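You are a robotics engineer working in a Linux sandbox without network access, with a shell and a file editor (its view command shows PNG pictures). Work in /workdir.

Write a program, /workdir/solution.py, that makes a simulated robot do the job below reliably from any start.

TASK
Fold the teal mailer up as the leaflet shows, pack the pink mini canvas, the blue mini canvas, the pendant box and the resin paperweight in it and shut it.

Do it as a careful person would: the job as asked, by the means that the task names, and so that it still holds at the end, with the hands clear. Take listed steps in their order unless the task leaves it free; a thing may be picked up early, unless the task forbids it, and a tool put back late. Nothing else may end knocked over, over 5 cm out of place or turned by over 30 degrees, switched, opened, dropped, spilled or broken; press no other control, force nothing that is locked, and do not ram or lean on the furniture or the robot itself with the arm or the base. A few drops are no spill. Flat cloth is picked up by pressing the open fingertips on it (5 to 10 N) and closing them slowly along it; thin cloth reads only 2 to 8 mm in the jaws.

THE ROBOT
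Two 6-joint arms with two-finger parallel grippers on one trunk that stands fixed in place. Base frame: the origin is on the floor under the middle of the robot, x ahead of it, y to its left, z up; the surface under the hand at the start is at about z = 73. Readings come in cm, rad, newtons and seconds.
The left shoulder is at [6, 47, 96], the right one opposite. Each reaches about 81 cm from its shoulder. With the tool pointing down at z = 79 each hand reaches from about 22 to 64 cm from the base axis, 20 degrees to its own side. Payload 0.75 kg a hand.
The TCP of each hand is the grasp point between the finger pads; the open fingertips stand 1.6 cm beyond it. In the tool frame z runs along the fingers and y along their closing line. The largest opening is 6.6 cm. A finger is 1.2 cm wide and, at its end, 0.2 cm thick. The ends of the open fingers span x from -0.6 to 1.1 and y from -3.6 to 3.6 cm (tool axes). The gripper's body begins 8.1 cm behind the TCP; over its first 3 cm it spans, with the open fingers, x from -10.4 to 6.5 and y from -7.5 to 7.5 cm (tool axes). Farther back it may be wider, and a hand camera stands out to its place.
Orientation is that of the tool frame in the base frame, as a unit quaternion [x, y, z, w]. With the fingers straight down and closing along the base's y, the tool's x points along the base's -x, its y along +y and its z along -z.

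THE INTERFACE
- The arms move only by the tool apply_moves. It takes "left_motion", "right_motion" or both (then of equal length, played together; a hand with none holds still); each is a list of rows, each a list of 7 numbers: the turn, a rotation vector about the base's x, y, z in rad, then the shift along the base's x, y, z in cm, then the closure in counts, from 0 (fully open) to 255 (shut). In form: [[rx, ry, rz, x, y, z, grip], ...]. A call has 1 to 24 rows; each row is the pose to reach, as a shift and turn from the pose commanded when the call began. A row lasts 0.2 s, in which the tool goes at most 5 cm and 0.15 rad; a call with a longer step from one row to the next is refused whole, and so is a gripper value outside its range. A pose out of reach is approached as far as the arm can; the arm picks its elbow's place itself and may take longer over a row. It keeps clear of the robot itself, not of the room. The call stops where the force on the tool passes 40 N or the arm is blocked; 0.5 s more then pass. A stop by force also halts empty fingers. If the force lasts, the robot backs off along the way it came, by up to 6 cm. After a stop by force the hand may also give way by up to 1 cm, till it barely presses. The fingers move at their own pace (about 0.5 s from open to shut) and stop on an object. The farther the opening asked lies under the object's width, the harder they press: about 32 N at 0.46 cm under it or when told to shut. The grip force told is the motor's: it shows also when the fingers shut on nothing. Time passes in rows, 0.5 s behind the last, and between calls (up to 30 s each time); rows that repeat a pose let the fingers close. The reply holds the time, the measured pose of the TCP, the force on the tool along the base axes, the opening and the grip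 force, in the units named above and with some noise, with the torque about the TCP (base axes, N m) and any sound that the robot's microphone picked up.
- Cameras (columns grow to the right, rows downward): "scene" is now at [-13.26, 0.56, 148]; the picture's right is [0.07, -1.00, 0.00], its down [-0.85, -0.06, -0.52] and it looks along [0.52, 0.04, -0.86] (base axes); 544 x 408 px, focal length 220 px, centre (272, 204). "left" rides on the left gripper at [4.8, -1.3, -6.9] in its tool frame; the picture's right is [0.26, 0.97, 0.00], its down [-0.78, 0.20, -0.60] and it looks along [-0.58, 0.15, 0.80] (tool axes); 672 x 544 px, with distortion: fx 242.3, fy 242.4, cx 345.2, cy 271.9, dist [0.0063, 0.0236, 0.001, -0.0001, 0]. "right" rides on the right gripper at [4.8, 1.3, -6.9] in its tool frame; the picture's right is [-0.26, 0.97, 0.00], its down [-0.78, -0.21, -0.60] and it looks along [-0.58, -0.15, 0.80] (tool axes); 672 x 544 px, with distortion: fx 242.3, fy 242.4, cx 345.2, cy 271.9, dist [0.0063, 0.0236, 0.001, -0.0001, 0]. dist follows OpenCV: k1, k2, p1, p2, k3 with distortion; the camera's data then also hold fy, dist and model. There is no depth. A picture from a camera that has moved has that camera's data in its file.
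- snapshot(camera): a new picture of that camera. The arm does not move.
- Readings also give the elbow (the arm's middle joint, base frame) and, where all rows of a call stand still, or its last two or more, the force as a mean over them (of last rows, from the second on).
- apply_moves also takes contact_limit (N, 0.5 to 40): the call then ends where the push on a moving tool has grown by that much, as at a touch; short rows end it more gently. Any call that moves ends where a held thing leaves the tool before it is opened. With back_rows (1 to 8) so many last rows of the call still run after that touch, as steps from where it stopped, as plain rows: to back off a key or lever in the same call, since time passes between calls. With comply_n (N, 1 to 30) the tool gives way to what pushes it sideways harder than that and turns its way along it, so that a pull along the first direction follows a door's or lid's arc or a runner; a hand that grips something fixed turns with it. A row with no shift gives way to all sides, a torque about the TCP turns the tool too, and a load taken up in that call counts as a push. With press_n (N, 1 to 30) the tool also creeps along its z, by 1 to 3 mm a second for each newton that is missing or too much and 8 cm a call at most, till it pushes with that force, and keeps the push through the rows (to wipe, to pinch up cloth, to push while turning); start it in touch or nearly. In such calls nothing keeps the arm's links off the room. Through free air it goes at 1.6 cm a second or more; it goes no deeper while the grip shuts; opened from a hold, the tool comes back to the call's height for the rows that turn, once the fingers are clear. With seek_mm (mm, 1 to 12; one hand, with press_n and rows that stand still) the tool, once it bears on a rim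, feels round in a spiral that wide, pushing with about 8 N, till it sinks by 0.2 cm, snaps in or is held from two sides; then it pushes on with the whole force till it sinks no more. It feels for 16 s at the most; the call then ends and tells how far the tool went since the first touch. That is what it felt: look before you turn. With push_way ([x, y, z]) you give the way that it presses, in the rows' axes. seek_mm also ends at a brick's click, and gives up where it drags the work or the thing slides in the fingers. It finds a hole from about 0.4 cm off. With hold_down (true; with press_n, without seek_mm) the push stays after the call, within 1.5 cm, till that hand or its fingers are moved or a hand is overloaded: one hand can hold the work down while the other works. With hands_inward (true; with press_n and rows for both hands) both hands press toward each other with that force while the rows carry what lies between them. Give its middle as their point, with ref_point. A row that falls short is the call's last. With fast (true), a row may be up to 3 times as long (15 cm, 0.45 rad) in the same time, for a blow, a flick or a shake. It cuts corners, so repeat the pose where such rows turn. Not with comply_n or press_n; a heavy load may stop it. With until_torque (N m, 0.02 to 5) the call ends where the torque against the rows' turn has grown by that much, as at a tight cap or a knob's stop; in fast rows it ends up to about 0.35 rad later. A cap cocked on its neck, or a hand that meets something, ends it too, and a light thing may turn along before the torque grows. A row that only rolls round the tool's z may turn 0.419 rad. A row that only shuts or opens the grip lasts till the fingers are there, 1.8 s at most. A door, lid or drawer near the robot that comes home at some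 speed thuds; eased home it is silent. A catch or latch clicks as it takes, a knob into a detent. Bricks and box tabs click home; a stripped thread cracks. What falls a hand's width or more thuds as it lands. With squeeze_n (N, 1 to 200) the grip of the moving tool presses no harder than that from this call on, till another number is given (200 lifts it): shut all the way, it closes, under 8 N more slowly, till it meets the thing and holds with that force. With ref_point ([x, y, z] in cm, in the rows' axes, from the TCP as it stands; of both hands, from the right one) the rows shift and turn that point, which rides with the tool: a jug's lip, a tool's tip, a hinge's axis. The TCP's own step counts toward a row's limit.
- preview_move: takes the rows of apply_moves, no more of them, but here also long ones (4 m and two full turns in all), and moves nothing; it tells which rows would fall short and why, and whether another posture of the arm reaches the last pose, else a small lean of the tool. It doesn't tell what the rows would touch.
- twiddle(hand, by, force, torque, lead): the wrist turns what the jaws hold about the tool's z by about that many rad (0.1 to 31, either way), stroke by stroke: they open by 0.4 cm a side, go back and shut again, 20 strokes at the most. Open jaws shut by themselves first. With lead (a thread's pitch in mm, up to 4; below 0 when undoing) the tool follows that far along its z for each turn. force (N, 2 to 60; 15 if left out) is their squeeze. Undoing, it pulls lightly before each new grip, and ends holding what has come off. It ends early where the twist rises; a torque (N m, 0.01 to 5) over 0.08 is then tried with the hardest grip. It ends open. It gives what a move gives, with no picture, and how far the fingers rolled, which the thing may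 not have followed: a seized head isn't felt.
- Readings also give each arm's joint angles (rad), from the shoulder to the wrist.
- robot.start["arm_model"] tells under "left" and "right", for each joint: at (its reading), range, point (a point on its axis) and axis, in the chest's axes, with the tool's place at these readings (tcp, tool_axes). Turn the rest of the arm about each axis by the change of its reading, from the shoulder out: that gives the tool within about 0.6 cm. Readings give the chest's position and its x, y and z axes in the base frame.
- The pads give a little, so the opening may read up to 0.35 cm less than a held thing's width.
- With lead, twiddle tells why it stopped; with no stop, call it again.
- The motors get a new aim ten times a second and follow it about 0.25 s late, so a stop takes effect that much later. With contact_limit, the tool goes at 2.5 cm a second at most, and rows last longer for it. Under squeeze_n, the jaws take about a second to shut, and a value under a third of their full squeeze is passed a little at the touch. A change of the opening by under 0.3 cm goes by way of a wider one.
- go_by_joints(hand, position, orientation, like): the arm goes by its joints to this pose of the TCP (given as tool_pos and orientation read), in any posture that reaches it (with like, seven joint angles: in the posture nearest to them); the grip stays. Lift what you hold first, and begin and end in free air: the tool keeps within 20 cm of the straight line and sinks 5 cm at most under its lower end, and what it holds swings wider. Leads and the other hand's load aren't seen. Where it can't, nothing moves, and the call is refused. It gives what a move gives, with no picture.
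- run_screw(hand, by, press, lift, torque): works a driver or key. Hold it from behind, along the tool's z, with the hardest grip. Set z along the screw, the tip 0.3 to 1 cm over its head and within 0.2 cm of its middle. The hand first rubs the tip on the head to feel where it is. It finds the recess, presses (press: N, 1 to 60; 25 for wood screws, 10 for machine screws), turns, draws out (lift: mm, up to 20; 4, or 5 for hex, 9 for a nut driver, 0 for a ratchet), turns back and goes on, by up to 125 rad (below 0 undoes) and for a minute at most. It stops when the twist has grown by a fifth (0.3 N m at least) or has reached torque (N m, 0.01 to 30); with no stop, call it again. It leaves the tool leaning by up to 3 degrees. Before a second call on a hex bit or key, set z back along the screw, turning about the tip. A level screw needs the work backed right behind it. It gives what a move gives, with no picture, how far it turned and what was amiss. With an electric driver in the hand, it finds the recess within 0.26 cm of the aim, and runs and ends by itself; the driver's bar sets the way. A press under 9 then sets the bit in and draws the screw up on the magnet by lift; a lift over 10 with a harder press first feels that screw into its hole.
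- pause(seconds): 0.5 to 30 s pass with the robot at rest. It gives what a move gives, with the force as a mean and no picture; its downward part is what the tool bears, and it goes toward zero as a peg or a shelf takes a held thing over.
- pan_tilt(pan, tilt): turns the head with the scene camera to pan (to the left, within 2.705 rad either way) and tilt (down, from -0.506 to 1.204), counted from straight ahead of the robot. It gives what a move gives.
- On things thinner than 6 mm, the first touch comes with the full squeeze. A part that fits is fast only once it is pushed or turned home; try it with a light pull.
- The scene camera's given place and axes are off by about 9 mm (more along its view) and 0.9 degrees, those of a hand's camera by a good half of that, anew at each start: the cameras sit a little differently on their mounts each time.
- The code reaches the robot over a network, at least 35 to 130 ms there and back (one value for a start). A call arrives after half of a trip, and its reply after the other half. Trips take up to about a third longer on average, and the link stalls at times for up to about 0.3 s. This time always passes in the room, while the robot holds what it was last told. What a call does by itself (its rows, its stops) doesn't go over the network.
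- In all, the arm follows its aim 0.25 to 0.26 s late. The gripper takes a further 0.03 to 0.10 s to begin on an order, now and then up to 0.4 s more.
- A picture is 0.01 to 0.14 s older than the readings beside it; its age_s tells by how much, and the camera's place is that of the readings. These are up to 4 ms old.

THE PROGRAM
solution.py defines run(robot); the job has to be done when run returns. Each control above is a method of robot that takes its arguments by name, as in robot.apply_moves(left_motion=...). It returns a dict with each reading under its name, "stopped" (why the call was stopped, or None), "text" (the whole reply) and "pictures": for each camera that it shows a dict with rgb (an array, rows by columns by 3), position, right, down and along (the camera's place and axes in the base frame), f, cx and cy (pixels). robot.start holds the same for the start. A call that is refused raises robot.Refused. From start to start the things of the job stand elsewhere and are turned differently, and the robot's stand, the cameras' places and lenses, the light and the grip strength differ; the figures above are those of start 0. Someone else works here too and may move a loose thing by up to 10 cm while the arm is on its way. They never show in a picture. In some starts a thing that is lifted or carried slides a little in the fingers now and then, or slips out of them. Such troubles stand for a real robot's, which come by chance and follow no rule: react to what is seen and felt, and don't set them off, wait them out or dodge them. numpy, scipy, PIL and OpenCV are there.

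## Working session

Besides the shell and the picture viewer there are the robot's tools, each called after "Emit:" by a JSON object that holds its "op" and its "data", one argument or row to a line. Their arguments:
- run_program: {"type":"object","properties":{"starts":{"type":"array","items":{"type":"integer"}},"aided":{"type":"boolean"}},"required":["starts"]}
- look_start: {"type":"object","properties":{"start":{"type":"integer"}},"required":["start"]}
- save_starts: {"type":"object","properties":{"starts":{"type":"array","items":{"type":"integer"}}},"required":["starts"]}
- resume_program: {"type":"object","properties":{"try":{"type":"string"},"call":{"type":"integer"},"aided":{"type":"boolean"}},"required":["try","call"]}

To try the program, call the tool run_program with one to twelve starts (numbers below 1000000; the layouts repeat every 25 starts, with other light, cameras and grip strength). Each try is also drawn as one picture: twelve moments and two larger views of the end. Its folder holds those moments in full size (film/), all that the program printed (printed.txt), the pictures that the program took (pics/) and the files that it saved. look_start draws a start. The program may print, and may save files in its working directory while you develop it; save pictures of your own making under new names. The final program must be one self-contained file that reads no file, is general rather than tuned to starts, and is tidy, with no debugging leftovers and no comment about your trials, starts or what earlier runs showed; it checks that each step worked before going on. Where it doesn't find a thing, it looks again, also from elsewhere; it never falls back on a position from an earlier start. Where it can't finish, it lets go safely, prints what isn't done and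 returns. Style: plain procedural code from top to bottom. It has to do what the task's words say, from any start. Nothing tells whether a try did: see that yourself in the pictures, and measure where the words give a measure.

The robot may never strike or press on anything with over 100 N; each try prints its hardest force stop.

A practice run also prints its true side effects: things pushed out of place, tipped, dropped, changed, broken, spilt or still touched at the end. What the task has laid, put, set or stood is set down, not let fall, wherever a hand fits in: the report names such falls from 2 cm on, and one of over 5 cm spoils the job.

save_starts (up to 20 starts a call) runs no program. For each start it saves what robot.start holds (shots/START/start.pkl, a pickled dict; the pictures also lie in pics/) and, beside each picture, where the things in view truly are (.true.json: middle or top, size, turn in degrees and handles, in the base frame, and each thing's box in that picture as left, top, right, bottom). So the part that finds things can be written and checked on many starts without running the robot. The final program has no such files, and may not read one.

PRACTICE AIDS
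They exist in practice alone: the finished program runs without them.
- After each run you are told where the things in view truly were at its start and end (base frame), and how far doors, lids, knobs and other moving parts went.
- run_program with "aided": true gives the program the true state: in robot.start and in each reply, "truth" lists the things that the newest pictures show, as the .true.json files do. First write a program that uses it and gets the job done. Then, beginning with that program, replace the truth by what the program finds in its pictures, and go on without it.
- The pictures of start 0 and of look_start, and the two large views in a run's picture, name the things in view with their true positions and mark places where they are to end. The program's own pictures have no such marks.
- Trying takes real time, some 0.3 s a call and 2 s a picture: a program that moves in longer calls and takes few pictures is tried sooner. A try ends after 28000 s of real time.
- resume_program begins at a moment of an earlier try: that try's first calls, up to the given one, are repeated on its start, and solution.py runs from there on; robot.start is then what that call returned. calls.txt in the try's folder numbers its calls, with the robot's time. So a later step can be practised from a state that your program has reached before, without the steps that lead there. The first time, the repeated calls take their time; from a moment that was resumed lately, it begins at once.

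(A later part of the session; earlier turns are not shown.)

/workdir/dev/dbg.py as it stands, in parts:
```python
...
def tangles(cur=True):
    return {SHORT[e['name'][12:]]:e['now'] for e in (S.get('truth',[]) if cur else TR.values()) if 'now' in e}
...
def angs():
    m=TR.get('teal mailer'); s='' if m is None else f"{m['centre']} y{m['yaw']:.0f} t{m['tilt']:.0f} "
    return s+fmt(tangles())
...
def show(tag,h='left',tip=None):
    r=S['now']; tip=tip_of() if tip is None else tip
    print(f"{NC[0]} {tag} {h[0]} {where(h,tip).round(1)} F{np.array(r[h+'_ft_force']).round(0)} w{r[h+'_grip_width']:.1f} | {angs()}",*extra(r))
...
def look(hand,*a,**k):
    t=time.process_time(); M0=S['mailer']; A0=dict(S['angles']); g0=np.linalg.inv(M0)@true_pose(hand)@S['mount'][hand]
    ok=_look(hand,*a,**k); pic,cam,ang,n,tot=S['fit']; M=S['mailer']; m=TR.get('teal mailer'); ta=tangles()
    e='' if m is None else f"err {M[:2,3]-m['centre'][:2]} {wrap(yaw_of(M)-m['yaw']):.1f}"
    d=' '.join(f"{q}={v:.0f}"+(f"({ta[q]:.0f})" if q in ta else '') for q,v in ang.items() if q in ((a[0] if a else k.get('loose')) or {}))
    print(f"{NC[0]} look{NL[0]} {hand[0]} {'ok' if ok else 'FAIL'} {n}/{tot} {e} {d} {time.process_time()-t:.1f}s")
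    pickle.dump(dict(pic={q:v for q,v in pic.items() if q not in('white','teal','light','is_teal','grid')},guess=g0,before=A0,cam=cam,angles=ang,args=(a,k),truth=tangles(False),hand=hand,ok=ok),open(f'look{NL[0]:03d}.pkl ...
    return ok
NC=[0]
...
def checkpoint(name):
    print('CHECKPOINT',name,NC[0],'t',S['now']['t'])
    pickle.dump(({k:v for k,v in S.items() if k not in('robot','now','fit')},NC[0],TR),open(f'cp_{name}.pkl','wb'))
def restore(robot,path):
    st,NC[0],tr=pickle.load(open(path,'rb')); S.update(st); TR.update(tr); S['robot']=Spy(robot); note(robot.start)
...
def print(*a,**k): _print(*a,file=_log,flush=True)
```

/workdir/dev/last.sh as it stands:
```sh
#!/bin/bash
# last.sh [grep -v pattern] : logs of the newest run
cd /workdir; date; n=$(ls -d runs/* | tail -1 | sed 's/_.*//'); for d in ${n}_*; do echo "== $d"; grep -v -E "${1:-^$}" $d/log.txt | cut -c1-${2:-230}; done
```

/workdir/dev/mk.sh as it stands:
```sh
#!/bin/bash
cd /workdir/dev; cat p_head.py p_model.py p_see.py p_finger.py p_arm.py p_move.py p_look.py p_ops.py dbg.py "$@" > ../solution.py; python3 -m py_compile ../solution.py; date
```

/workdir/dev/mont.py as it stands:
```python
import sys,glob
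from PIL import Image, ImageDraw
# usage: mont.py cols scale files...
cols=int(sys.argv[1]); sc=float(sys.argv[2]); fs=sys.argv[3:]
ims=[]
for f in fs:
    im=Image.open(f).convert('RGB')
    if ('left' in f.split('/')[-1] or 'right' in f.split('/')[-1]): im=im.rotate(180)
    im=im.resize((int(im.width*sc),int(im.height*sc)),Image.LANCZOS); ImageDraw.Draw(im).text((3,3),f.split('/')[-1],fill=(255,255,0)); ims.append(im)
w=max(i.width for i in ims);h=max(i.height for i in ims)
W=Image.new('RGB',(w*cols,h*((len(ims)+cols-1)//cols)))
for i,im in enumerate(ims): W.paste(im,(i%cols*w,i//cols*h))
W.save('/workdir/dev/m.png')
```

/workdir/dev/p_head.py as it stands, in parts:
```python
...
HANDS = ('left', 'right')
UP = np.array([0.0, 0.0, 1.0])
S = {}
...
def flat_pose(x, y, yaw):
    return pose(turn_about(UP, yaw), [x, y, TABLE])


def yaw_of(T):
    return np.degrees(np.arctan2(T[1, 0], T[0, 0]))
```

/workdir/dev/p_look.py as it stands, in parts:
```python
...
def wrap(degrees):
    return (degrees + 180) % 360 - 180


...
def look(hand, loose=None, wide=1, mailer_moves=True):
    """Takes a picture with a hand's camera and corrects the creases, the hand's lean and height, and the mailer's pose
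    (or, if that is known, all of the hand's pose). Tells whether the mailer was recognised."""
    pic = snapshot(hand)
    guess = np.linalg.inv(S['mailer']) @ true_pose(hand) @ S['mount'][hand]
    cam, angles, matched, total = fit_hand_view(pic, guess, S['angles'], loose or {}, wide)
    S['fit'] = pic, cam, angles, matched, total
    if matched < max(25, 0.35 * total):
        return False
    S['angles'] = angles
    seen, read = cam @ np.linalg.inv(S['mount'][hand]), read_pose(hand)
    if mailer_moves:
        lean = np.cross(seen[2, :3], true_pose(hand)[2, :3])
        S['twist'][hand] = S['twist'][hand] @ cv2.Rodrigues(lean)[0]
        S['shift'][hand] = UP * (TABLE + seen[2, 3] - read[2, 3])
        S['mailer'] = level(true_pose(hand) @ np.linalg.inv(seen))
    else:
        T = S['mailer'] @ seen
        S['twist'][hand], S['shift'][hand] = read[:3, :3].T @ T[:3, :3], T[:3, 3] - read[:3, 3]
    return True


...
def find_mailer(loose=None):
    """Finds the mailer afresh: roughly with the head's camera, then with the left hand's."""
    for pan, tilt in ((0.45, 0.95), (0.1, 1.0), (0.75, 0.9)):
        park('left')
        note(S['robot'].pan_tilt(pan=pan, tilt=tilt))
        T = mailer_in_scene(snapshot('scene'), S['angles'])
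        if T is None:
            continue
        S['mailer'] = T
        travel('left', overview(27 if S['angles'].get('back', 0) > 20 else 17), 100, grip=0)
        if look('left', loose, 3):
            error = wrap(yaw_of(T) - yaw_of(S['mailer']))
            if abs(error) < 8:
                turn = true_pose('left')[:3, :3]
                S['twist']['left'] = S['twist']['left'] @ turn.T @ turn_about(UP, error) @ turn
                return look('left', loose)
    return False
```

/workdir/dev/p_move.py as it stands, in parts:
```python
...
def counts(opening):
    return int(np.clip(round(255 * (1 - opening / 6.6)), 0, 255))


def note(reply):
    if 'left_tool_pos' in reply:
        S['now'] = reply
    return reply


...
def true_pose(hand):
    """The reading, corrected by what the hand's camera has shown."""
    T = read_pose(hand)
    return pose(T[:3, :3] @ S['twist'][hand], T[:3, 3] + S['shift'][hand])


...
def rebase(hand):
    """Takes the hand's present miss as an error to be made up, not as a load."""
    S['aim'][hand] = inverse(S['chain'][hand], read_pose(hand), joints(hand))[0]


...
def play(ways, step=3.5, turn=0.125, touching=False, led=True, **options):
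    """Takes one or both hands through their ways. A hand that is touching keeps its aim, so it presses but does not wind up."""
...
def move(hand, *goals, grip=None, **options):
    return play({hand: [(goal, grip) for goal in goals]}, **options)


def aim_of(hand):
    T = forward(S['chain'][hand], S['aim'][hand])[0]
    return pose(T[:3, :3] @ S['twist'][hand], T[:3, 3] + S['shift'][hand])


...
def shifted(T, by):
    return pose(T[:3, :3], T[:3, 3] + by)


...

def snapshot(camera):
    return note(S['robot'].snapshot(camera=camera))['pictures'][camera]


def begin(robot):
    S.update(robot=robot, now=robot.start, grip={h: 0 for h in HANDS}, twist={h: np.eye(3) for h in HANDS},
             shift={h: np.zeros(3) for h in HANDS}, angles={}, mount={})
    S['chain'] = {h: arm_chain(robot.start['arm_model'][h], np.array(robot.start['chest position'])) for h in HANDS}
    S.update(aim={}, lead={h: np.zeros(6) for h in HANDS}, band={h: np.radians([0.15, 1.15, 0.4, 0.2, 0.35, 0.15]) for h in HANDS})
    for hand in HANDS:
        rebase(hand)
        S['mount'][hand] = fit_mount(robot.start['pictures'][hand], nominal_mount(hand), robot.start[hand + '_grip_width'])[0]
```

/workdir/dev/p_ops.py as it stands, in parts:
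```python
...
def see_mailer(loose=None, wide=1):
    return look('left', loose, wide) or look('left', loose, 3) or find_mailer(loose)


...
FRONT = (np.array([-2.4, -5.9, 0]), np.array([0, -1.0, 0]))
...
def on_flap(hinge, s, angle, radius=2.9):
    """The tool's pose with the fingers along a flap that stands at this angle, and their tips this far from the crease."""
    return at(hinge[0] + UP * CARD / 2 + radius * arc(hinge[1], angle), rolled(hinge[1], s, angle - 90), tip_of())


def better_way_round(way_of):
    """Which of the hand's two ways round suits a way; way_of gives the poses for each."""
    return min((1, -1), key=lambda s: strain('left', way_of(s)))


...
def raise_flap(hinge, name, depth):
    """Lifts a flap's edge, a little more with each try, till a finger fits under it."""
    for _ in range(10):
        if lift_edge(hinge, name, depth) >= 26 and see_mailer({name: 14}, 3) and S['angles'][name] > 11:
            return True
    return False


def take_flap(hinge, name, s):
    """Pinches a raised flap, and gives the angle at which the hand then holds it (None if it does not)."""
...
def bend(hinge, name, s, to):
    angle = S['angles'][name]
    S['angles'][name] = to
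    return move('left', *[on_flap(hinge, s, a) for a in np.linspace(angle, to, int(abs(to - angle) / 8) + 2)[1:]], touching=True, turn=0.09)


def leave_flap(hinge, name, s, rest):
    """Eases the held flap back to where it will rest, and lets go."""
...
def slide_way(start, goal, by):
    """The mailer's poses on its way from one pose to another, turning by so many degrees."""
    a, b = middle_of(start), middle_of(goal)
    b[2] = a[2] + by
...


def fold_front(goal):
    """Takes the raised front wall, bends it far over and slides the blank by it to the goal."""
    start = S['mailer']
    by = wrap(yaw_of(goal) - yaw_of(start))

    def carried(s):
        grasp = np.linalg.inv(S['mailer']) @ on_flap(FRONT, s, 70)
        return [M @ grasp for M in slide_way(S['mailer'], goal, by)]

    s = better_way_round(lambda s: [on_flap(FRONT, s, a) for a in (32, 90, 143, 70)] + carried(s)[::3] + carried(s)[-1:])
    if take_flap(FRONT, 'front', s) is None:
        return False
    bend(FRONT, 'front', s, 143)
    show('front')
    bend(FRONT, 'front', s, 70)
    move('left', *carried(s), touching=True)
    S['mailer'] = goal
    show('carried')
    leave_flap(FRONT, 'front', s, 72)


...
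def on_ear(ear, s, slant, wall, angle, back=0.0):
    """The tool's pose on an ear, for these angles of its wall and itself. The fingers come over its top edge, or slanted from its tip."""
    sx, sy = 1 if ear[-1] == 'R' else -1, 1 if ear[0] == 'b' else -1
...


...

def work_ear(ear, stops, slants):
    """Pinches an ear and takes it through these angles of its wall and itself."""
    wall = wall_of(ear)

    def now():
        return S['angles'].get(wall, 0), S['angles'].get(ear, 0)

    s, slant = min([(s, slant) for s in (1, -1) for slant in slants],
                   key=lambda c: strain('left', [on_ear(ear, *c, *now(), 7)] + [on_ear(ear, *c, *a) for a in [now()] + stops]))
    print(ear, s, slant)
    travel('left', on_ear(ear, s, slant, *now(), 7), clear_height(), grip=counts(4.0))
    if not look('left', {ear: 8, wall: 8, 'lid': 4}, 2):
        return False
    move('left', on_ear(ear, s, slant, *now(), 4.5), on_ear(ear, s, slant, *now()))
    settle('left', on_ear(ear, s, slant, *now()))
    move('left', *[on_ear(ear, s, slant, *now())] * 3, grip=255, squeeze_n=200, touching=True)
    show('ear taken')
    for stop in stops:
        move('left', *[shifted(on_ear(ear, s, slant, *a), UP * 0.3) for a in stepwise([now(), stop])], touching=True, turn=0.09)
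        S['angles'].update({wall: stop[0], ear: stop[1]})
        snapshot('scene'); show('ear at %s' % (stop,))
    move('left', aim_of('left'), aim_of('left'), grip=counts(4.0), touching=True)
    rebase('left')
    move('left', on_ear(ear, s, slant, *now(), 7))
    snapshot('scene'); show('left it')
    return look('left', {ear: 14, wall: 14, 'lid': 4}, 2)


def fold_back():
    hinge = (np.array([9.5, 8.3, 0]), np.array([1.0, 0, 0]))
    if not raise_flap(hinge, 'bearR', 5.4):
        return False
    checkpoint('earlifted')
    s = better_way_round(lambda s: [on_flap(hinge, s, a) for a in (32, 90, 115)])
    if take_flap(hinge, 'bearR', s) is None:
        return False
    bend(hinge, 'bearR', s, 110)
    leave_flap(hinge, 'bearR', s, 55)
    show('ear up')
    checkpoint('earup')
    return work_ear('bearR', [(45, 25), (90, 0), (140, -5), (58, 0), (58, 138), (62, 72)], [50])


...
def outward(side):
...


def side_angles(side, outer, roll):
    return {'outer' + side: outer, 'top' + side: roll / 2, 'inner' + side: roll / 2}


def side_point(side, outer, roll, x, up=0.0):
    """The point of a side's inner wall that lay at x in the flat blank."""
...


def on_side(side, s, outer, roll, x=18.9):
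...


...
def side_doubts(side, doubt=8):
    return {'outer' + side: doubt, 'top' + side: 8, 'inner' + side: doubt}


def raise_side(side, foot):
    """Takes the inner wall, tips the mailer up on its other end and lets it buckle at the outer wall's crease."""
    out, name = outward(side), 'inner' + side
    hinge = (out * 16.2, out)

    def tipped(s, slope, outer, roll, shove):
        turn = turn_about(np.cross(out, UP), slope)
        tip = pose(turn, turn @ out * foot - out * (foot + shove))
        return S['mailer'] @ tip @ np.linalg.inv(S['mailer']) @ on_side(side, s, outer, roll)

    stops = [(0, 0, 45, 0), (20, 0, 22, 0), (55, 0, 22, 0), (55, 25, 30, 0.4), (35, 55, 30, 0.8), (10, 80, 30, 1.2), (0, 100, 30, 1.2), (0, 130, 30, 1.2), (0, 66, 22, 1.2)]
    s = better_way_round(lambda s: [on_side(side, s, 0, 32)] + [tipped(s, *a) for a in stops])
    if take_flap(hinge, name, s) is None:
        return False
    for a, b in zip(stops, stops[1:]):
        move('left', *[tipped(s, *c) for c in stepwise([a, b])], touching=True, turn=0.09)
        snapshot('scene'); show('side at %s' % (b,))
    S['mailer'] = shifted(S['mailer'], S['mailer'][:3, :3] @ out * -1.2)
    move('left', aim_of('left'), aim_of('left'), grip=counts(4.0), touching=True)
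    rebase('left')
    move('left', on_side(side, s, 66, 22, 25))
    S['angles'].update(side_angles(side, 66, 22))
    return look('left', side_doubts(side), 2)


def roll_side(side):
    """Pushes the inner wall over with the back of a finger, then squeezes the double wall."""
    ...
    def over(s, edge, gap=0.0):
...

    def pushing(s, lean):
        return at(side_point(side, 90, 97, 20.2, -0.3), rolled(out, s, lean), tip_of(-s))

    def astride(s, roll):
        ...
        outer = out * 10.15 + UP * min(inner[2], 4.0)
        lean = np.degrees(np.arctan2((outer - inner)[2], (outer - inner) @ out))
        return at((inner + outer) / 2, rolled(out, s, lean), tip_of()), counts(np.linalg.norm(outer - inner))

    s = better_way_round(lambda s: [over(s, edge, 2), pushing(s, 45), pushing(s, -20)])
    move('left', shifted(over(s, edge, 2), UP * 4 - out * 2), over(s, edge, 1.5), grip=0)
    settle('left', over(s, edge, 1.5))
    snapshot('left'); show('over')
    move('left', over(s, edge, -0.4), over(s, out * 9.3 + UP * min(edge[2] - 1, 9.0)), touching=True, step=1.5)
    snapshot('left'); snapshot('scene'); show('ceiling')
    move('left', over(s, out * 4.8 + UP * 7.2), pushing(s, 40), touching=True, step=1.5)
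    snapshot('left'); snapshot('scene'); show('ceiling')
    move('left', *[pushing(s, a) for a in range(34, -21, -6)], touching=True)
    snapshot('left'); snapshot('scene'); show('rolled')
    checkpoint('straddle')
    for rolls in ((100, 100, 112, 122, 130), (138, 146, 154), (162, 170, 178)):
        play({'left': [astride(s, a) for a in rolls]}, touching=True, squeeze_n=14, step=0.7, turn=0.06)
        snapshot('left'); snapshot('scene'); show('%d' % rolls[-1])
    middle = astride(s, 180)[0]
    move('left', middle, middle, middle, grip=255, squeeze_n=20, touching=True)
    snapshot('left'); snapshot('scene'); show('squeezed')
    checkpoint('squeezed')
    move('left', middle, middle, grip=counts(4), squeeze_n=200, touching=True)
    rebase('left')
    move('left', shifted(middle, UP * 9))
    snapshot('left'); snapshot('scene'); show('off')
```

```bash
cd /workdir/runs/041_start14/pics; python3 ../../../dev/mont.py 3 0.62 256_left.png 258_left.png 261_left.png 264_left.png 267_left.png 280_left.png; ls -la m.png ../../../dev/m.png 2>/dev/null
```

```text
-rw-r--r-- 1 agent agent 1005268 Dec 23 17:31 ../../../dev/m.png
```

View /workdir/dev/m.png

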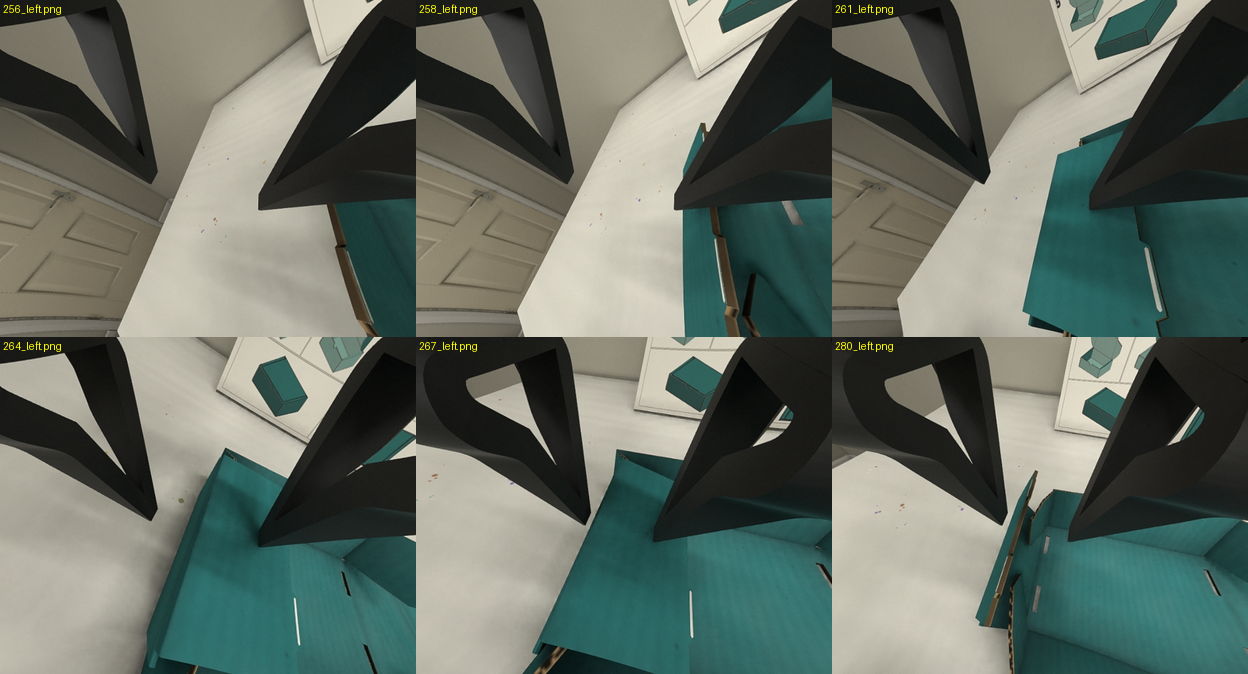

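```bash
cd /workdir/dev
python3 - <<'E'
s=open('p_ops.py').read()
s=s.replace("over(s, out * 9.3 + UP * min(edge[2] - 1, 9.0))","over(s, out * 7.5 + UP * min(edge[2] - 0.8, 9.7))")
s=s.replace("over(s, out * 4.8 + UP * 7.2), pushing(s, 40)","over(s, out * 4.6 + UP * 8.3), pushing(s, 40)")
s=s.replace("side_point(side, 90, 97, 20.2, -0.3)","side_point(side, 90, 85, 20.2, -0.6)")
s=s.replace("""((100, 100, 112, 122, 130), (138, 146, 154), (162, 170, 178)):
        play({'left': [astride(s, a) for a in rolls]}, touching=True, squeeze_n=14, step=0.7, turn=0.06)
        snapshot('left'); snapshot('scene'); show('%d' % rolls[-1])
""","""((95, 100, 112), (122, 130), (138, 146, 154), (162, 170, 178)):
        ok = play({'left': [astride(s, a) for a in rolls]}, touching=True, squeeze_n=14, step=0.7, turn=0.06)
        snapshot('left'); snapshot('scene'); show('%d' % rolls[-1])
        if not ok: return
""")
s=s.replace("""    checkpoint('squeezed')
""","""    checkpoint('squeezed')
    move('left', shifted(middle, -UP), shifted(middle, -UP), touching=True, step=0.4)
    snapshot('scene'); show('pressed')
""")
open('p_ops.py','w').write(s)
E
cat > i2.py <<'E'
def run(robot):
    restore(robot,'/workdir/runs/041_start14/cp_squeezed.pkl'); NC[0]=241; rebase('left'); S['grip']['left']=counts(4); S['lead']['left']=np.zeros(6)
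    S['angles'].update(outerR=57,topR=3,innerR=48,front=64,back=62)
    move('left',on_side('R',1,57,50,25)); look('left',{'outerR':8,'innerR':8,'topR':3,'front':6,'back':6},2); checkpoint('sideup')
    roll_side('R')
E
./mk.sh i2.py
```

```text
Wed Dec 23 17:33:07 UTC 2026
```

Emit:
{"op": "resume_program", "data": {
  "try": "041_start14",
  "call": 241,
  "aided": true
}}

```text
start 14: the program ran to its end; ended at 356 s after 23 calls; force stops 5, the hardest at 56 N; side effects: mailer right side is still touched; mailer right inner is still touched; picture: runs/042_start14/film.png
truly, at the start (base frame, cm): teal mailer middle [38.6, 31.0, 73.1], turned -27.0 degrees; pink mini canvas middle [28.1, -7.0, 74.9], turned -15.0 degrees; teal mailer inside top [38.8, 31.3, 73.3], turned -27.0 degrees; blue mini canvas middle [36.0, -9.1, 74.9], turned -22.0 degrees; pendant box middle [31.6, 3.4, 75.0], turned -25.0 degrees; resin paperweight middle [39.5, 1.3, 75.0], turned -19.0 degrees; order board middle [33.8, -2.6, 73.5], turned -19.0 degrees; teal mailer left outer wall middle [27.3, 36.8, 73.1], turned to -0.0 degrees (shut 90.0, open 0.0); teal mailer back wall middle [42.6, 38.8, 73.1], turned to -0.0 degrees (shut 90.0, open 0.0); teal mailer front wall middle [34.6, 23.2, 73.1], turned to 0.0 degrees (shut 90.0, open 0.0); teal mailer left wall top middle [24.4, 38.3, 73.1], turned to -0.0 degrees (shut 90.0, open 0.0); teal mailer left back ear middle [31.8, 44.2, 73.1], turned to 0.0 degrees (shut 90.0, open 0.0); teal mailer left front ear middle [23.9, 28.8, 73.1], turned to -0.0 degrees (shut 90.0, open 0.0); teal mailer left inner wall middle [21.6, 39.7, 73.1], turned to 0.0 degrees (shut 90.0, open 0.0); teal mailer right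 outer wall middle [50.0, 25.2, 73.1], turned to -0.0 degrees (shut 90.0, open 0.0); teal mailer lid middle [46.6, 46.5, 73.1], turned to -0.0 degrees (shut 90.0, open 0.0)
truly, at the end (base frame, cm): teal mailer middle [39.0, 33.2, 73.1], turned 94.0 degrees; pink mini canvas middle [28.1, -7.0, 74.9], turned -15.0 degrees; teal mailer inside top [38.6, 33.1, 73.3], turned 94.0 degrees; blue mini canvas middle [36.0, -9.1, 74.9], turned -22.0 degrees; pendant box middle [31.6, 3.4, 75.0], turned -25.0 degrees; resin paperweight middle [39.5, 1.3, 75.0], turned -19.0 degrees; teal mailer right inner wall middle [38.4, 40.3, 79.0], turned to 93.2 degrees (shut 90.0, open 0.0); teal mailer right wall top middle [38.2, 43.2, 79.3], turned to 11.1 degrees (shut 90.0, open 0.0); teal mailer right outer wall middle [38.2, 43.1, 76.1], turned to 87.6 degrees (shut 90.0, open 0.0); teal mailer right front ear middle [43.0, 43.1, 76.8], turned to 88.4 degrees (shut 90.0, open 0.0); teal mailer right back ear middle [33.3, 42.2, 76.8], turned to 92.1 degrees (shut 90.0, open 0.0); teal mailer front wall middle [46.1, 33.7, 75.7], turned to 64.2 degrees (shut 90.0, open 0.0); teal mailer back wall middle [31.7, 32.6, 75.7], turned to 61.2 degrees (shut 90.0, open 0.0); teal mailer right lid wing middle [25.5, 43.0, 82.6], turned to 0.4 degrees (shut 90.0, open 0.0); teal mailer lid middle [26.4, 32.2, 82.5], turned to -13.5 degrees (shut 90.0, open 0.0); teal mailer left front ear middle [44.7, 23.1, 76.7], turned to 66.5 degrees (shut 90.0, open 0.0)
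truly, parts that move: teal mailer left outer wall turns from 90 (shut) to 0 (open) degrees: -0 at the start, -0 to -0 on the way, -0 at the end; teal mailer back wall turns from 90 (shut) to 0 (open) degrees: -0 at the start, -0 to 65.2 on the way, 61.2 at the end; teal mailer front wall turns from 90 (shut) to 0 (open) degrees: 0 at the start, 0 to 65.1 on the way, 64.2 at the end; teal mailer left wall top turns from 90 (shut) to 0 (open) degrees: -0 at the start, -0 to -0 on the way, -0 at the end; teal mailer left back ear turns from 90 (shut) to 0 (open) degrees: 0 at the start, 0 to 65.1 on the way, 65.1 at the end; teal mailer left front ear turns from 90 (shut) to 0 (open) degrees: -0 at the start, -0 to 66.8 on the way, 66.5 at the end; teal mailer left inner wall turns from 90 (shut) to 0 (open) degrees: 0 at the start, 0 to 0 on the way, 0 at the end; teal mailer right outer wall turns from 90 (shut) to 0 (open) degrees: -0 at the start, -0 to 103.4 on the way, 87.6 at the end
```

```bash
cd /workdir; dev/last.sh '^$' 200
```

```text
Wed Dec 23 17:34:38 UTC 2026
== runs/042_start14
243 look0 l ok 72/121 err [-0.6  -0.26] -4.8 front=71(64) back=59(62) innerR=48(48) outerR=56(57) topR=3 0.1s
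CHECKPOINT sideup 243 t 340.9
246 over l [16.3 -0.2 14. ] F[-10.   3.   2.] w6.6 | [38.3, 34.3, 73.1] y96 t0 back=62 bearR=71 fearR=72 front=64 innerR=48 lid=-14 outerR=57
249 ceiling l [12.2  0.  11.5] F[-9.  7.  3.] w6.6 | [38.2, 34.2, 73.1] y96 t0 back=60 bearR=76 fearR=77 front=64 innerR=62 lid=-14 outerR=66 topR=10
252 ceiling l [ 8.1 -0.1  9.7] F[ 9. -7. -5.] w6.6 | [38.1, 33.5, 73.1] y96 t0 back=58 bearL=65 bearR=87 fearL=67 front=64 innerR=68 lid=-14 outerR=85 topR=12
255 rolled l [8.6 0.2 6.3] F[ 2. -0.  4.] w6.6 | [38.6, 33.0, 73.1] y94 t0 back=58 bearR=85 fearL=67 fearR=86 front=64 innerR=66 lid=-14 outerR=82 topR=11
CHECKPOINT straddle 255 t 349.8
258 112 l [ 7.6 -0.5  5.3] F[-2.  0.  4.] w4.8 | [38.9, 33.1, 73.1] y94 t0 back=58 bearR=87 fearL=67 fearR=86 front=64 innerR=87 lid=-14 outerR=82 topR=11
261 130 l [ 7.1 -0.8  5.3] F[-10.  -6.  26.] w4.4 | [38.9, 33.1, 73.1] y94 t0 back=60 bearR=90 fearL=67 fearR=88 front=64 innerR=98 lid=-14 outerR=86 topR=5
  STOP stopped in row 3 (left hand): the force on the tool passed its limit at 50 N (the readings are from after the 
264 154 l [ 7.2 -0.9  5.2] F[-3.  1. -0.] w5.8 | [39.0, 33.0, 73.1] y94 t0 back=61 bearR=92 fearL=66 fearR=88 front=64 innerR=93 lid=-14 outerR=88 topR=11 stopped in row 3 (left hand): the force on th
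```

```bash
cd /workdir
ls runs/013*/; cut -c1-170 runs/013*/printed.txt | head -70; cat dev/e9.py | head -60
```

```text
calls.txt
film
film.png
log.pkl
pics
printed.txt
solution.py
['stopped', 'text', 't', 'chest position', 'chest axes', 'head pan, tilt', 'stops so far', 'truth', 'pictures', 'arm_model']
[46.0, 32.3, 73.1] y-34 t0 front=82
[46.2, 32.4, 73.1] y-34 t0 front=51
free l [-4.09 -8.06  8.78] F[-1.  2. -8.] w6.6/0 | [46.2, 32.4, 73.2] y-34 t0 front=46
[45.9, 32.5, 73.1] y-35 t0 front=87
[46.0, 32.6, 73.1] y-34 t0 front=59
[45.8, 32.6, 73.1] y-35 t0 front=87
[46.1, 32.5, 73.2] y-35 t0 front=59
[45.7, 32.6, 73.1] y-35 t0 front=87
[46.0, 32.5, 73.2] y-35 t0 front=55
free l [-3.89 -7.83  9.07] F[-2.  2. -8.] w6.6/0 | [46.0, 32.5, 73.2] y-35 t0 front=48
3 t0 bearR=0 fearL=-3 fearR=-3 front=138
switch l [-3.66 -3.25  2.98] F[12. -2. -2.] w3.1/2 | [45.0, 33.6, 73.1] y-33 t0 bearR=0 fearL=-1 fearR=-1 front=130
flat155 l [-3.64 -2.77  2.59] F[10. -3.  1.] w3.1/2 | [45.4, 33.9, 73.1] y-33 t0 bearR=0 fearL=-1 fearR=-1 front=135
flat168 l [-3.68 -2.32  1.75] F[10. -4. -2.] w3.0/0 | [46.9, 35.9, 73.2] y-34 t0 fearL=-1 fearR=-1 front=93
flat177 l [-3.99 -2.3   0.66] F[-13.   4.  13.] w3.0/0 | [47.5, 36.6, 73.1] y-35 t0 fearL=-1 fearR=-1 front=78
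free l [-3.92 -0.53  7.46] F[-3.  1. -8.] w3.0/0 | [47.8, 37.3, 73.2] y-36 t0 fearL=-1 fearR=-1 front=74
straddle l [ 3.88 -3.04  0.21] F[-11.   4.  22.] w6.5/0 | [47.9, 37.2, 73.1] y-36 t0 bearR=0 fearL=-1 fearR=-1 front=74
DOWN=[0,0,-1]
def pinchfold(crease,u,depth,sq,pr,bias=-1.7,turn=0.1,lead=1,top=42):
    h='left'; u=np.array(u,float); crease=np.array(crease,float); true_mailer(); print('== sq',sq,'pr',pr,'bias',bias,'turn',turn,'lead',lead)
    pa=crease-u*(6.6-depth-0.3)
    s=min((1,-1),key=lambda s:strain(h,[at(pa+UP*5,rolled(u,s,r),tip_of(-s)) for r in (0,45,-45)]))
    A=tip_of(-s)
    move(h,at(pa+UP*4,rolled(u,s,bias),A),grip=0); calib(h)
    g=at(pa+UP*1.2,rolled(u,s,bias),A); move(h,g); settle(h,g,0.12)
    move(h,at(pa+UP*0.3,rolled(u,s,bias),A),step=1)
    P=dict(press_n=pr,push_way=DOWN,touching=True)
    move(h,*[aim_of(h)]*5,**P); show('press',h,A)
    move(h,aim_of(h),aim_of(h),grip=counts(5.0),squeeze_n=sq,**P); show('squeeze',h,A)
    w=S['now'][h+'_grip_width']; A=tip_of(-s,w); p0=(np.linalg.inv(S['mailer'])@aim_of(h)@[*A,1])[:3]
    band=S['band'][h]; l0=S['lead'][h]
    if not lead: S['band'][h]=band*1e-3; S['lead'][h]=l0*0
    for r in (10,20,30,top):
        move(h,at(p0,rolled(u,s,r),A),turn=turn,**P); show(f'roll{r}',h,A)
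    S['band'][h]=band; S['lead'][h]=l0
    move(h,shifted(aim_of(h),UP*1),grip=0,touching=True,squeeze_n=200); rebase(h)
    move(h,shifted(aim_of(h),UP*6)); show('up',h,A)
    return s
def bendto(crease,u,name,tops):
    h='left'; u=np.array(u,float); crease=np.array(crease,float); C=tip_of()
    true_mailer()
    def P(a,r=3.2,dz=0): return at(crease+UP*(0.14+dz)+r*(u*cd(a)+UP*sd(a)),rolled(u,s,a-90),C)
    s=min((1,-1),key=lambda s:strain(h,[at(crease+UP*5,rolled(u,s,r),tip_of(-s)) for r in (-45,45)]))
    for top in tops:
        a=TR['teal mailer '+name]['now']; true_mailer()
        if a<38:
            R=rolled(u,s,-58); B=tip_of(s)
            move(h,at(crease+u*8+UP*3,R,B),grip=0); calib(h); move(h,at(crease+u*6.5+UP*0.5,R,B)); settle(h,at(crease+u*6.5+UP*0.5,R,B))
            move(h,at(crease+u*2.6+UP*0.5,R,B),step=1.5); show('under',h,B)
            play({h:[(at(crease+u*(2.6-0.3*f)+UP*(0.5+2.0*f),rolled(u,s,-58+13*f),tip_of(s,6.6*(1-f))),int(255*f)) for f in np.linspace(0.1,1,8)]},touching=True,squeeze_n=200); a=45
        else:
            move(h,P(a,9),grip=0); calib(h); move(h,P(a,3.2)); settle(h,P(a,3.2))
        move(h,P(a,3.2),P(a,3.2),grip=255,squeeze_n=200,touching=True); show('grab',h)
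        move(h,*[P(x,3.2,0) for x in np.linspace(a,top,8)],touching=True,turn=0.08); show(f'bent{top}',h)
        move(h,*[P(x,3.2,0) for x in np.linspace(top,top-15,3)],touching=True,turn=0.08); show(f'back15',h)
        move(h,aim_of(h),aim_of(h),grip=0,touching=True); show('open',h)
        move(h,P(top-25,3.5),P(top-25,9)); show('away',h); note(S['robot'].pause(seconds=10)); print(angs())
def run(robot):
    robot=Spy(robot); begin(robot); note(robot.start); true_mailer(); h='left'
    move(h,at([-4,-9,10],frame(-UP,[0,1,0]),tip_of())); calib(h); ok=0
    for a in ((12,20,-2.5,0.12,1),(14,20,-2.5,0.12,1),(14,20,-2.5,0.12,1)):
        pinchfold([-4,-5.9,0],[0,-1,0],5.72,*a); dump(robot)
        if TR['teal mailer front wall']['now']>14: break
    else: return
    bendto([-4,-5.9,0],[0,-1,0],'front wall',(90,110,135)); dump(robot)
```

```bash
cd /workdir/dev; cat > i3.py <<'E'
def run(robot):
    restore(robot,'/workdir/runs/029_start14/cp_lifted.pkl')
    s=better_way_round(lambda s:[on_flap(FRONT,s,a) for a in (32,90,150)])
    def free(tag,to):
        bend(FRONT,'front',s,to)
        move('left',aim_of('left'),aim_of('left'),grip=counts(4.0),touching=True); rebase('left')
        move('left',on_flap(FRONT,s,to,9)); snapshot('scene'); print(tag,angs(),S['now']['t']); S['angles']['front']=tangles()['front']
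    for hold,top in ((0,143),(0,158),(30,150),(90,150)):
        take_flap(FRONT,'front',s); bend(FRONT,'front',s,top); snapshot('scene'); print('top',tangles()['front'],angs())
        for _ in range(hold//30): note(S['robot'].pause(seconds=30))
        free('above',85)
    note(S['robot'].pause(seconds=30)); snapshot('scene'); print('later',angs())
    take_flap(FRONT,'front',s); bend(FRONT,'front',s,55); free('below',62)
    take_flap(FRONT,'front',s); bend(FRONT,'front',s,95); free('above',85)
E
./mk.sh i3.py
```

```text
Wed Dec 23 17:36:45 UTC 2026
```

Emit:
{"op": "resume_program", "data": {
  "try": "029_start14",
  "call": 48,
  "aided": true
}}

```text
start 14: the program ran to its end; ended at 310 s after 73 calls; force stops 1, the hardest at 40 N; side effects: none; picture: runs/043_start14/film.png
truly, at the start (base frame, cm): teal mailer middle [38.6, 31.0, 73.1], turned -27.0 degrees; pink mini canvas middle [28.1, -7.0, 74.9], turned -15.0 degrees; teal mailer inside top [38.8, 31.3, 73.3], turned -27.0 degrees; blue mini canvas middle [36.0, -9.1, 74.9], turned -22.0 degrees; pendant box middle [31.6, 3.4, 75.0], turned -25.0 degrees; resin paperweight middle [39.5, 1.3, 75.0], turned -19.0 degrees; order board middle [33.8, -2.6, 73.5], turned -19.0 degrees; teal mailer left outer wall middle [27.3, 36.8, 73.1], turned to -0.0 degrees (shut 90.0, open 0.0); teal mailer back wall middle [42.6, 38.8, 73.1], turned to -0.0 degrees (shut 90.0, open 0.0); teal mailer front wall middle [34.6, 23.2, 73.1], turned to 0.0 degrees (shut 90.0, open 0.0); teal mailer left wall top middle [24.4, 38.3, 73.1], turned to -0.0 degrees (shut 90.0, open 0.0); teal mailer left back ear middle [31.8, 44.2, 73.1], turned to 0.0 degrees (shut 90.0, open 0.0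); teal mailer left front ear middle [23.9, 28.8, 73.1], turned to -0.0 degrees (shut 90.0, open 0.0); teal mailer left inner wall middle [21.6, 39.7, 73.1], turned to 0.0 degrees (shut 90.0, open 0.0); teal mailer right outer wall middle [50.0, 25.2, 73.1], turned to -0.0 degrees (shut 90.0, open 0.0); teal mailer lid middle [46.6, 46.5, 73.1], turned to -0.0 degrees (shut 90.0, open 0.0)
truly, at the end (base frame, cm): teal mailer middle [44.0, 35.8, 73.2], turned -18.0 degrees; pink mini canvas middle [28.1, -7.0, 74.9], turned -15.0 degrees; teal mailer inside top [44.1, 36.2, 73.3], turned -18.0 degrees; blue mini canvas middle [36.0, -9.1, 74.9], turned -22.0 degrees; pendant box middle [31.6, 3.4, 75.0], turned -25.0 degrees; resin paperweight middle [39.5, 1.3, 75.0], turned -19.0 degrees; teal mailer front wall middle [42.1, 30.0, 76.0], turned to 84.6 degrees (shut 90.0, open 0.0); teal mailer left front ear middle [30.6, 33.6, 75.9], turned to -1.2 degrees (shut 90.0, open 0.0); teal mailer right front ear middle [53.6, 26.2, 75.9], turned to -1.2 degrees (shut 90.0, open 0.0); teal mailer left outer wall middle [31.8, 39.7, 73.2], turned to 0.5 degrees (shut 90.0, open 0.0); teal mailer left wall top middle [28.8, 40.7, 73.2], turned to -0.0 degrees (shut 90.0, open 0.0); teal mailer back wall middle [46.7, 44.2, 73.2], turned to -0.0 degrees (shut 90.0, open 0.0); teal mailer right outer wall middle [56.1, 31.9, 73.2], turned to 0.1 degrees (shut 90.0, open 0.0); teal mailer left back ear middle [35.1, 47.8, 73.2], turned to 0.8 degrees (shut 90.0, open 0.0); teal mailer left inner wall middle [25.7, 41.7, 73.2], turned to -0.0 degrees (shut 90.0, open 0.0); teal mailer right wall top middle [59.2, 30.9, 73.2], turned to -0.1 degrees (shut 90.0, open 0.0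)
truly, parts that move: teal mailer left outer wall turns from 90 (shut) to 0 (open) degrees: -0 at the start, -0 to 1.8 on the way, 0.5 at the end; teal mailer back wall turns from 90 (shut) to 0 (open) degrees: -0 at the start, -0.1 to 10.3 on the way, -0 at the end; teal mailer front wall turns from 90 (shut) to 0 (open) degrees: 0 at the start, 0 to 142.2 on the way, 84.6 at the end; teal mailer left wall top turns from 90 (shut) to 0 (open) degrees: -0 at the start, -0 to -0 on the way, -0 at the end; teal mailer left back ear turns from 90 (shut) to 0 (open) degrees: 0 at the start, 0 to 0.9 on the way, 0.8 at the end; teal mailer left front ear turns from 90 (shut) to 0 (open) degrees: -0 at the start, -12.4 to -0 on the way, -1.2 at the end; teal mailer left inner wall turns from 90 (shut) to 0 (open) degrees: 0 at the start, 0 to 0 on the way, -0 at the end; teal mailer right outer wall turns from 90 (shut) to 0 (open) degrees: -0 at the start, -0 to 1.6 on the way, 0.1 at the end
```

```bash
cd /workdir; dev/last.sh 'look|taken' 200
```

```text
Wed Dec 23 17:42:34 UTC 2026
== runs/043_start14
top 137.7 [43.3, 33.1, 73.2] y-20 t1 fearL=-3 fearR=-3 front=138
above [42.7, 33.8, 73.2] y-20 t0 front=73 86.1
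  STOP stopped in row 22 (left hand): the force on the tool passed its limit at 40 N (the readings are from after the
top 139.5 [45.0, 34.1, 74.2] y-17 t10 back=10 fearL=-6 fearR=-6 front=140 outerL=2 outerR=2
above [43.0, 34.5, 73.2] y-20 t0 front=79 104.0
top 140.3 [44.5, 34.1, 73.5] y-17 t4 back=4 fearL=-6 fearR=-6 front=140
above [43.3, 34.6, 73.2] y-20 t0 front=85 151.1
top 140.0 [44.9, 34.3, 73.5] y-17 t4 back=4 fearL=-5 fearR=-5 front=140
above [43.5, 34.7, 73.2] y-19 t0 front=84 258.4
later [43.5, 34.7, 73.2] y-19 t0 front=84
below [43.5, 35.1, 73.2] y-20 t0 front=68 299.0
above [44.0, 35.8, 73.2] y-18 t0 front=85 309.5
```

```bash
cd /workdir/dev
python3 - <<'E'
s=open('p_move.py').read()
s=s.replace("""def snapshot(camera):""","""def wait(seconds):
    note(S['robot'].pause(seconds=seconds))


def snapshot(camera):""")
s=s.replace("angles={}, mount={})","angles={}, mount={}, usual={h: np.eye(3) for h in HANDS})")
open('p_move.py','w').write(s)
s=open('p_look.py').read()
s=s.replace("""        lean = np.cross(seen[2, :3], true_pose(hand)[2, :3])
        S['twist'][hand] = S['twist'][hand] @ cv2.Rodrigues(lean)[0]
""","""        lean = np.cross(seen[2, :3], (read[:3, :3] @ S['usual'][hand])[2])
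        S['twist'][hand] = S['usual'][hand] @ cv2.Rodrigues(lean)[0]
""")
s=s.replace("""                S['twist']['left'] = S['twist']['left'] @ turn.T""","""                S['twist']['left'] = S['usual']['left'] = S['twist']['left'] @ turn.T""")
open('p_look.py','w').write(s)
s=open('dbg.py').read()
s=s.replace("note(robot.start)\n_print","note(robot.start); S.setdefault('usual',dict(S['twist']))\n_print")
open('dbg.py','w').write(s)
s=open('p_ops.py').read()
s=s.replace("""    bend(FRONT, 'front', s, 143)
    show('front')
    bend(FRONT, 'front', s, 70)""","""    bend(FRONT, 'front', s, 147)
    wait(24)
    show('front')
    bend(FRONT, 'front', s, 84)""").replace("on_flap(FRONT, s, 70)","on_flap(FRONT, s, 84)").replace("(32, 90, 143, 70)","(32, 90, 147, 84)").replace("leave_flap(FRONT, 'front', s, 72)","leave_flap(FRONT, 'front', s, 84)")
s=s.replace("def work_ear(ear, stops, slants):","def work_ear(ear, stops, slants, goal):")
s=s.replace("""        snapshot('scene'); show('ear at %s' % (stop,))
""","""        snapshot('scene'); show('ear at %s' % (stop,))
        if max(stop) > 120:
            wait(24 if stop[0] > 120 else 12)
    grasp = np.linalg.inv(S['mailer']) @ on_ear(ear, s, slant, *now())
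    move('left', *[M @ grasp for M in slide_way(S['mailer'], goal, wrap(yaw_of(goal) - yaw_of(S['mailer'])))], touching=True)
    S['mailer'] = goal
""")
s=s.replace("[(45, 25), (90, 0), (140, -5), (58, 0), (58, 138), (62, 72)], [50])","[(45, 25), (90, 0), (147, -5), (62, 0), (62, 142), (80, 84)], [50], flat_pose(44, 43, 90))")
s=s.replace("[(0, 0, 45, 0), (20, 0, 22, 0), (55, 0, 22, 0), (55, 25, 30, 0.4), (35, 55, 30, 0.8), (10, 80, 30, 1.2), (0, 100, 30, 1.2), (0, 130, 30, 1.2), (0, 66, 22, 1.2)]",
 "[(0, 0, 45, 0), (20, 0, 22, 0), (52, 0, 22, 0), (50, 18, 62, 0.5), (25, 50, 62, 1.0), (0, 80, 62, 1.0), (0, 105, 65, 1.0), (0, 62, 45, 1.0)]")
s=s.replace("""show('side at %s' % (b,))
    S['mailer'] = shifted(S['mailer'], S['mailer'][:3, :3] @ out * -1.2)""","""show('side at %s' % (b,))
        if b[1] > 100:
            wait(15)
    S['mailer'] = shifted(S['mailer'], S['mailer'][:3, :3] @ out * -1.0)""")
s=s.replace("on_side(side, s, 66, 22, 25))\n    S['angles'].update(side_angles(side, 66, 22))","on_side(side, s, 62, 45, 25))\n    S['angles'].update(side_angles(side, 62, 45))")
s=s.replace("return {'outer' + side: outer, 'top' + side: roll / 2, 'inner' + side: roll / 2}","top = np.interp(roll, (0, 60, 150, 180), (0, 8, 12, 90))\n    return {'outer' + side: outer, 'top' + side: top, 'inner' + side: roll - top}")
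s=s.replace("'top' + side: 8, 'inner' + side: doubt}","'top' + side: 3, 'inner' + side: doubt}")
open('p_ops.py','w').write(s)
E
cat > i1.py <<'E'
def run(robot):
    restore(robot,'/workdir/runs/029_start14/cp_lifted.pkl')
    fold_front(flat_pose(49,46,84)); print(see_mailer({'front':8},2)); checkpoint('front')
    print(fold_back()); checkpoint('back')
    for ear,goal in (('bearL',flat_pose(41,44,86)),('fearL',flat_pose(41,42,92)),('fearR',flat_pose(40,41,90))):
        print(work_ear(ear,[(62,0),(62,142),(92 if ear!='fearL' else 80,84)],[50] if ear[0]=='b' else [0,20,40],goal)); checkpoint(ear)
    if not raise_flap((outward('R')*16.2,outward('R')),'innerR',5.55): return
    checkpoint('sidelifted')
    print(raise_side('R',22)); checkpoint('sideup')
    roll_side('R')
E
./mk.sh i1.py
```

```text
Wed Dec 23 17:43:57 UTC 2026
```

Emit:
{"op": "resume_program", "data": {
  "try": "029_start14",
  "call": 48,
  "aided": true
}}

```text
start 14: the program ran to its end; ended at 426 s after 199 calls; force stops 1, the hardest at 40 N; side effects: none; picture: runs/044_start14/film.png
truly, at the start (base frame, cm): teal mailer middle [38.6, 31.0, 73.1], turned -27.0 degrees; pink mini canvas middle [28.1, -7.0, 74.9], turned -15.0 degrees; teal mailer inside top [38.8, 31.3, 73.3], turned -27.0 degrees; blue mini canvas middle [36.0, -9.1, 74.9], turned -22.0 degrees; pendant box middle [31.6, 3.4, 75.0], turned -25.0 degrees; resin paperweight middle [39.5, 1.3, 75.0], turned -19.0 degrees; order board middle [33.8, -2.6, 73.5], turned -19.0 degrees; teal mailer left outer wall middle [27.3, 36.8, 73.1], turned to -0.0 degrees (shut 90.0, open 0.0); teal mailer back wall middle [42.6, 38.8, 73.1], turned to -0.0 degrees (shut 90.0, open 0.0); teal mailer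 front wall middle [34.6, 23.2, 73.1], turned to 0.0 degrees (shut 90.0, open 0.0); teal mailer left wall top middle [24.4, 38.3, 73.1], turned to -0.0 degrees (shut 90.0, open 0.0); teal mailer left back ear middle [31.8, 44.2, 73.1], turned to 0.0 degrees (shut 90.0, open 0.0); teal mailer left front ear middle [23.9, 28.8, 73.1], turned to -0.0 degrees (shut 90.0, open 0.0); teal mailer left inner wall middle [21.6, 39.7, 73.1], turned to 0.0 degrees (shut 90.0, open 0.0); teal mailer right outer wall middle [50.0, 25.2, 73.1], turned to -0.0 degrees (shut 90.0, open 0.0); teal mailer lid middle [46.6, 46.5, 73.1], turned to -0.0 degrees (shut 90.0, open 0.0)
truly, at the end (base frame, cm): teal mailer middle [36.7, 34.8, 73.2], turned 80.0 degrees; pink mini canvas middle [28.1, -7.0, 74.9], turned -15.0 degrees; teal mailer inside top [36.3, 34.9, 73.3], turned 80.0 degrees; blue mini canvas middle [36.0, -9.1, 74.9], turned -22.0 degrees; pendant box middle [31.6, 3.4, 75.0], turned -25.0 degrees; resin paperweight middle [39.5, 1.3, 75.0], turned -19.0 degrees; teal mailer right inner wall middle [39.8, 51.5, 76.1], turned to 56.9 degrees (shut 90.0, open 0.0); teal mailer right front ear middle [45.9, 45.4, 75.7], turned to -1.0 degrees (shut 90.0, open 0.0); teal mailer right back ear middle [34.0, 45.7, 76.7], turned to 74.1 degrees (shut 90.0, open 0.0); teal mailer right outer wall middle [39.0, 47.4, 73.2], turned to -0.1 degrees (shut 90.0, open 0.0); teal mailer right wall top middle [39.6, 50.5, 73.3], turned to 18.7 degrees (shut 90.0, open 0.0); teal mailer front wall middle [43.7, 33.5, 75.8], turned to 66.3 degrees (shut 90.0, open 0.0); teal mailer lid middle [26.4, 36.7, 83.7], turned to -0.3 degrees (shut 90.0, open 0.0); teal mailer back wall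 middle [29.8, 36.1, 75.8], turned to 66.7 degrees (shut 90.0, open 0.0); teal mailer tuck flap middle [23.2, 37.3, 91.3], turned to 0.1 degrees (shut 90.0, open 0.0); order board middle [33.8, -2.6, 73.5], turned -19.0 degrees
truly, parts that move: teal mailer left outer wall turns from 90 (shut) to 0 (open) degrees: -0 at the start, -0 to 1.3 on the way, 0.6 at the end; teal mailer back wall turns from 90 (shut) to 0 (open) degrees: -0 at the start, -0.1 to 133.9 on the way, 66.7 at the end; teal mailer front wall turns from 90 (shut) to 0 (open) degrees: 0 at the start, 0 to 141.5 on the way, 66.3 at the end; teal mailer left wall top turns from 90 (shut) to 0 (open) degrees: -0 at the start, -0 to 0.2 on the way, 0.2 at the end; teal mailer left back ear turns from 90 (shut) to 0 (open) degrees: 0 at the start, -4.5 to 0.4 on the way, -1.3 at the end; teal mailer left front ear turns from 90 (shut) to 0 (open) degrees: -0 at the start, -10.9 to -0 on the way, -1 at the end; teal mailer left inner wall turns from 90 (shut) to 0 (open) degrees: 0 at the start, 0 to 0.1 on the way, 0.1 at the end; teal mailer right outer wall turns from 90 (shut) to 0 (open) degrees: -0 at the start, -2.3 to 2.2 on the way, -0.1 at the end
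```

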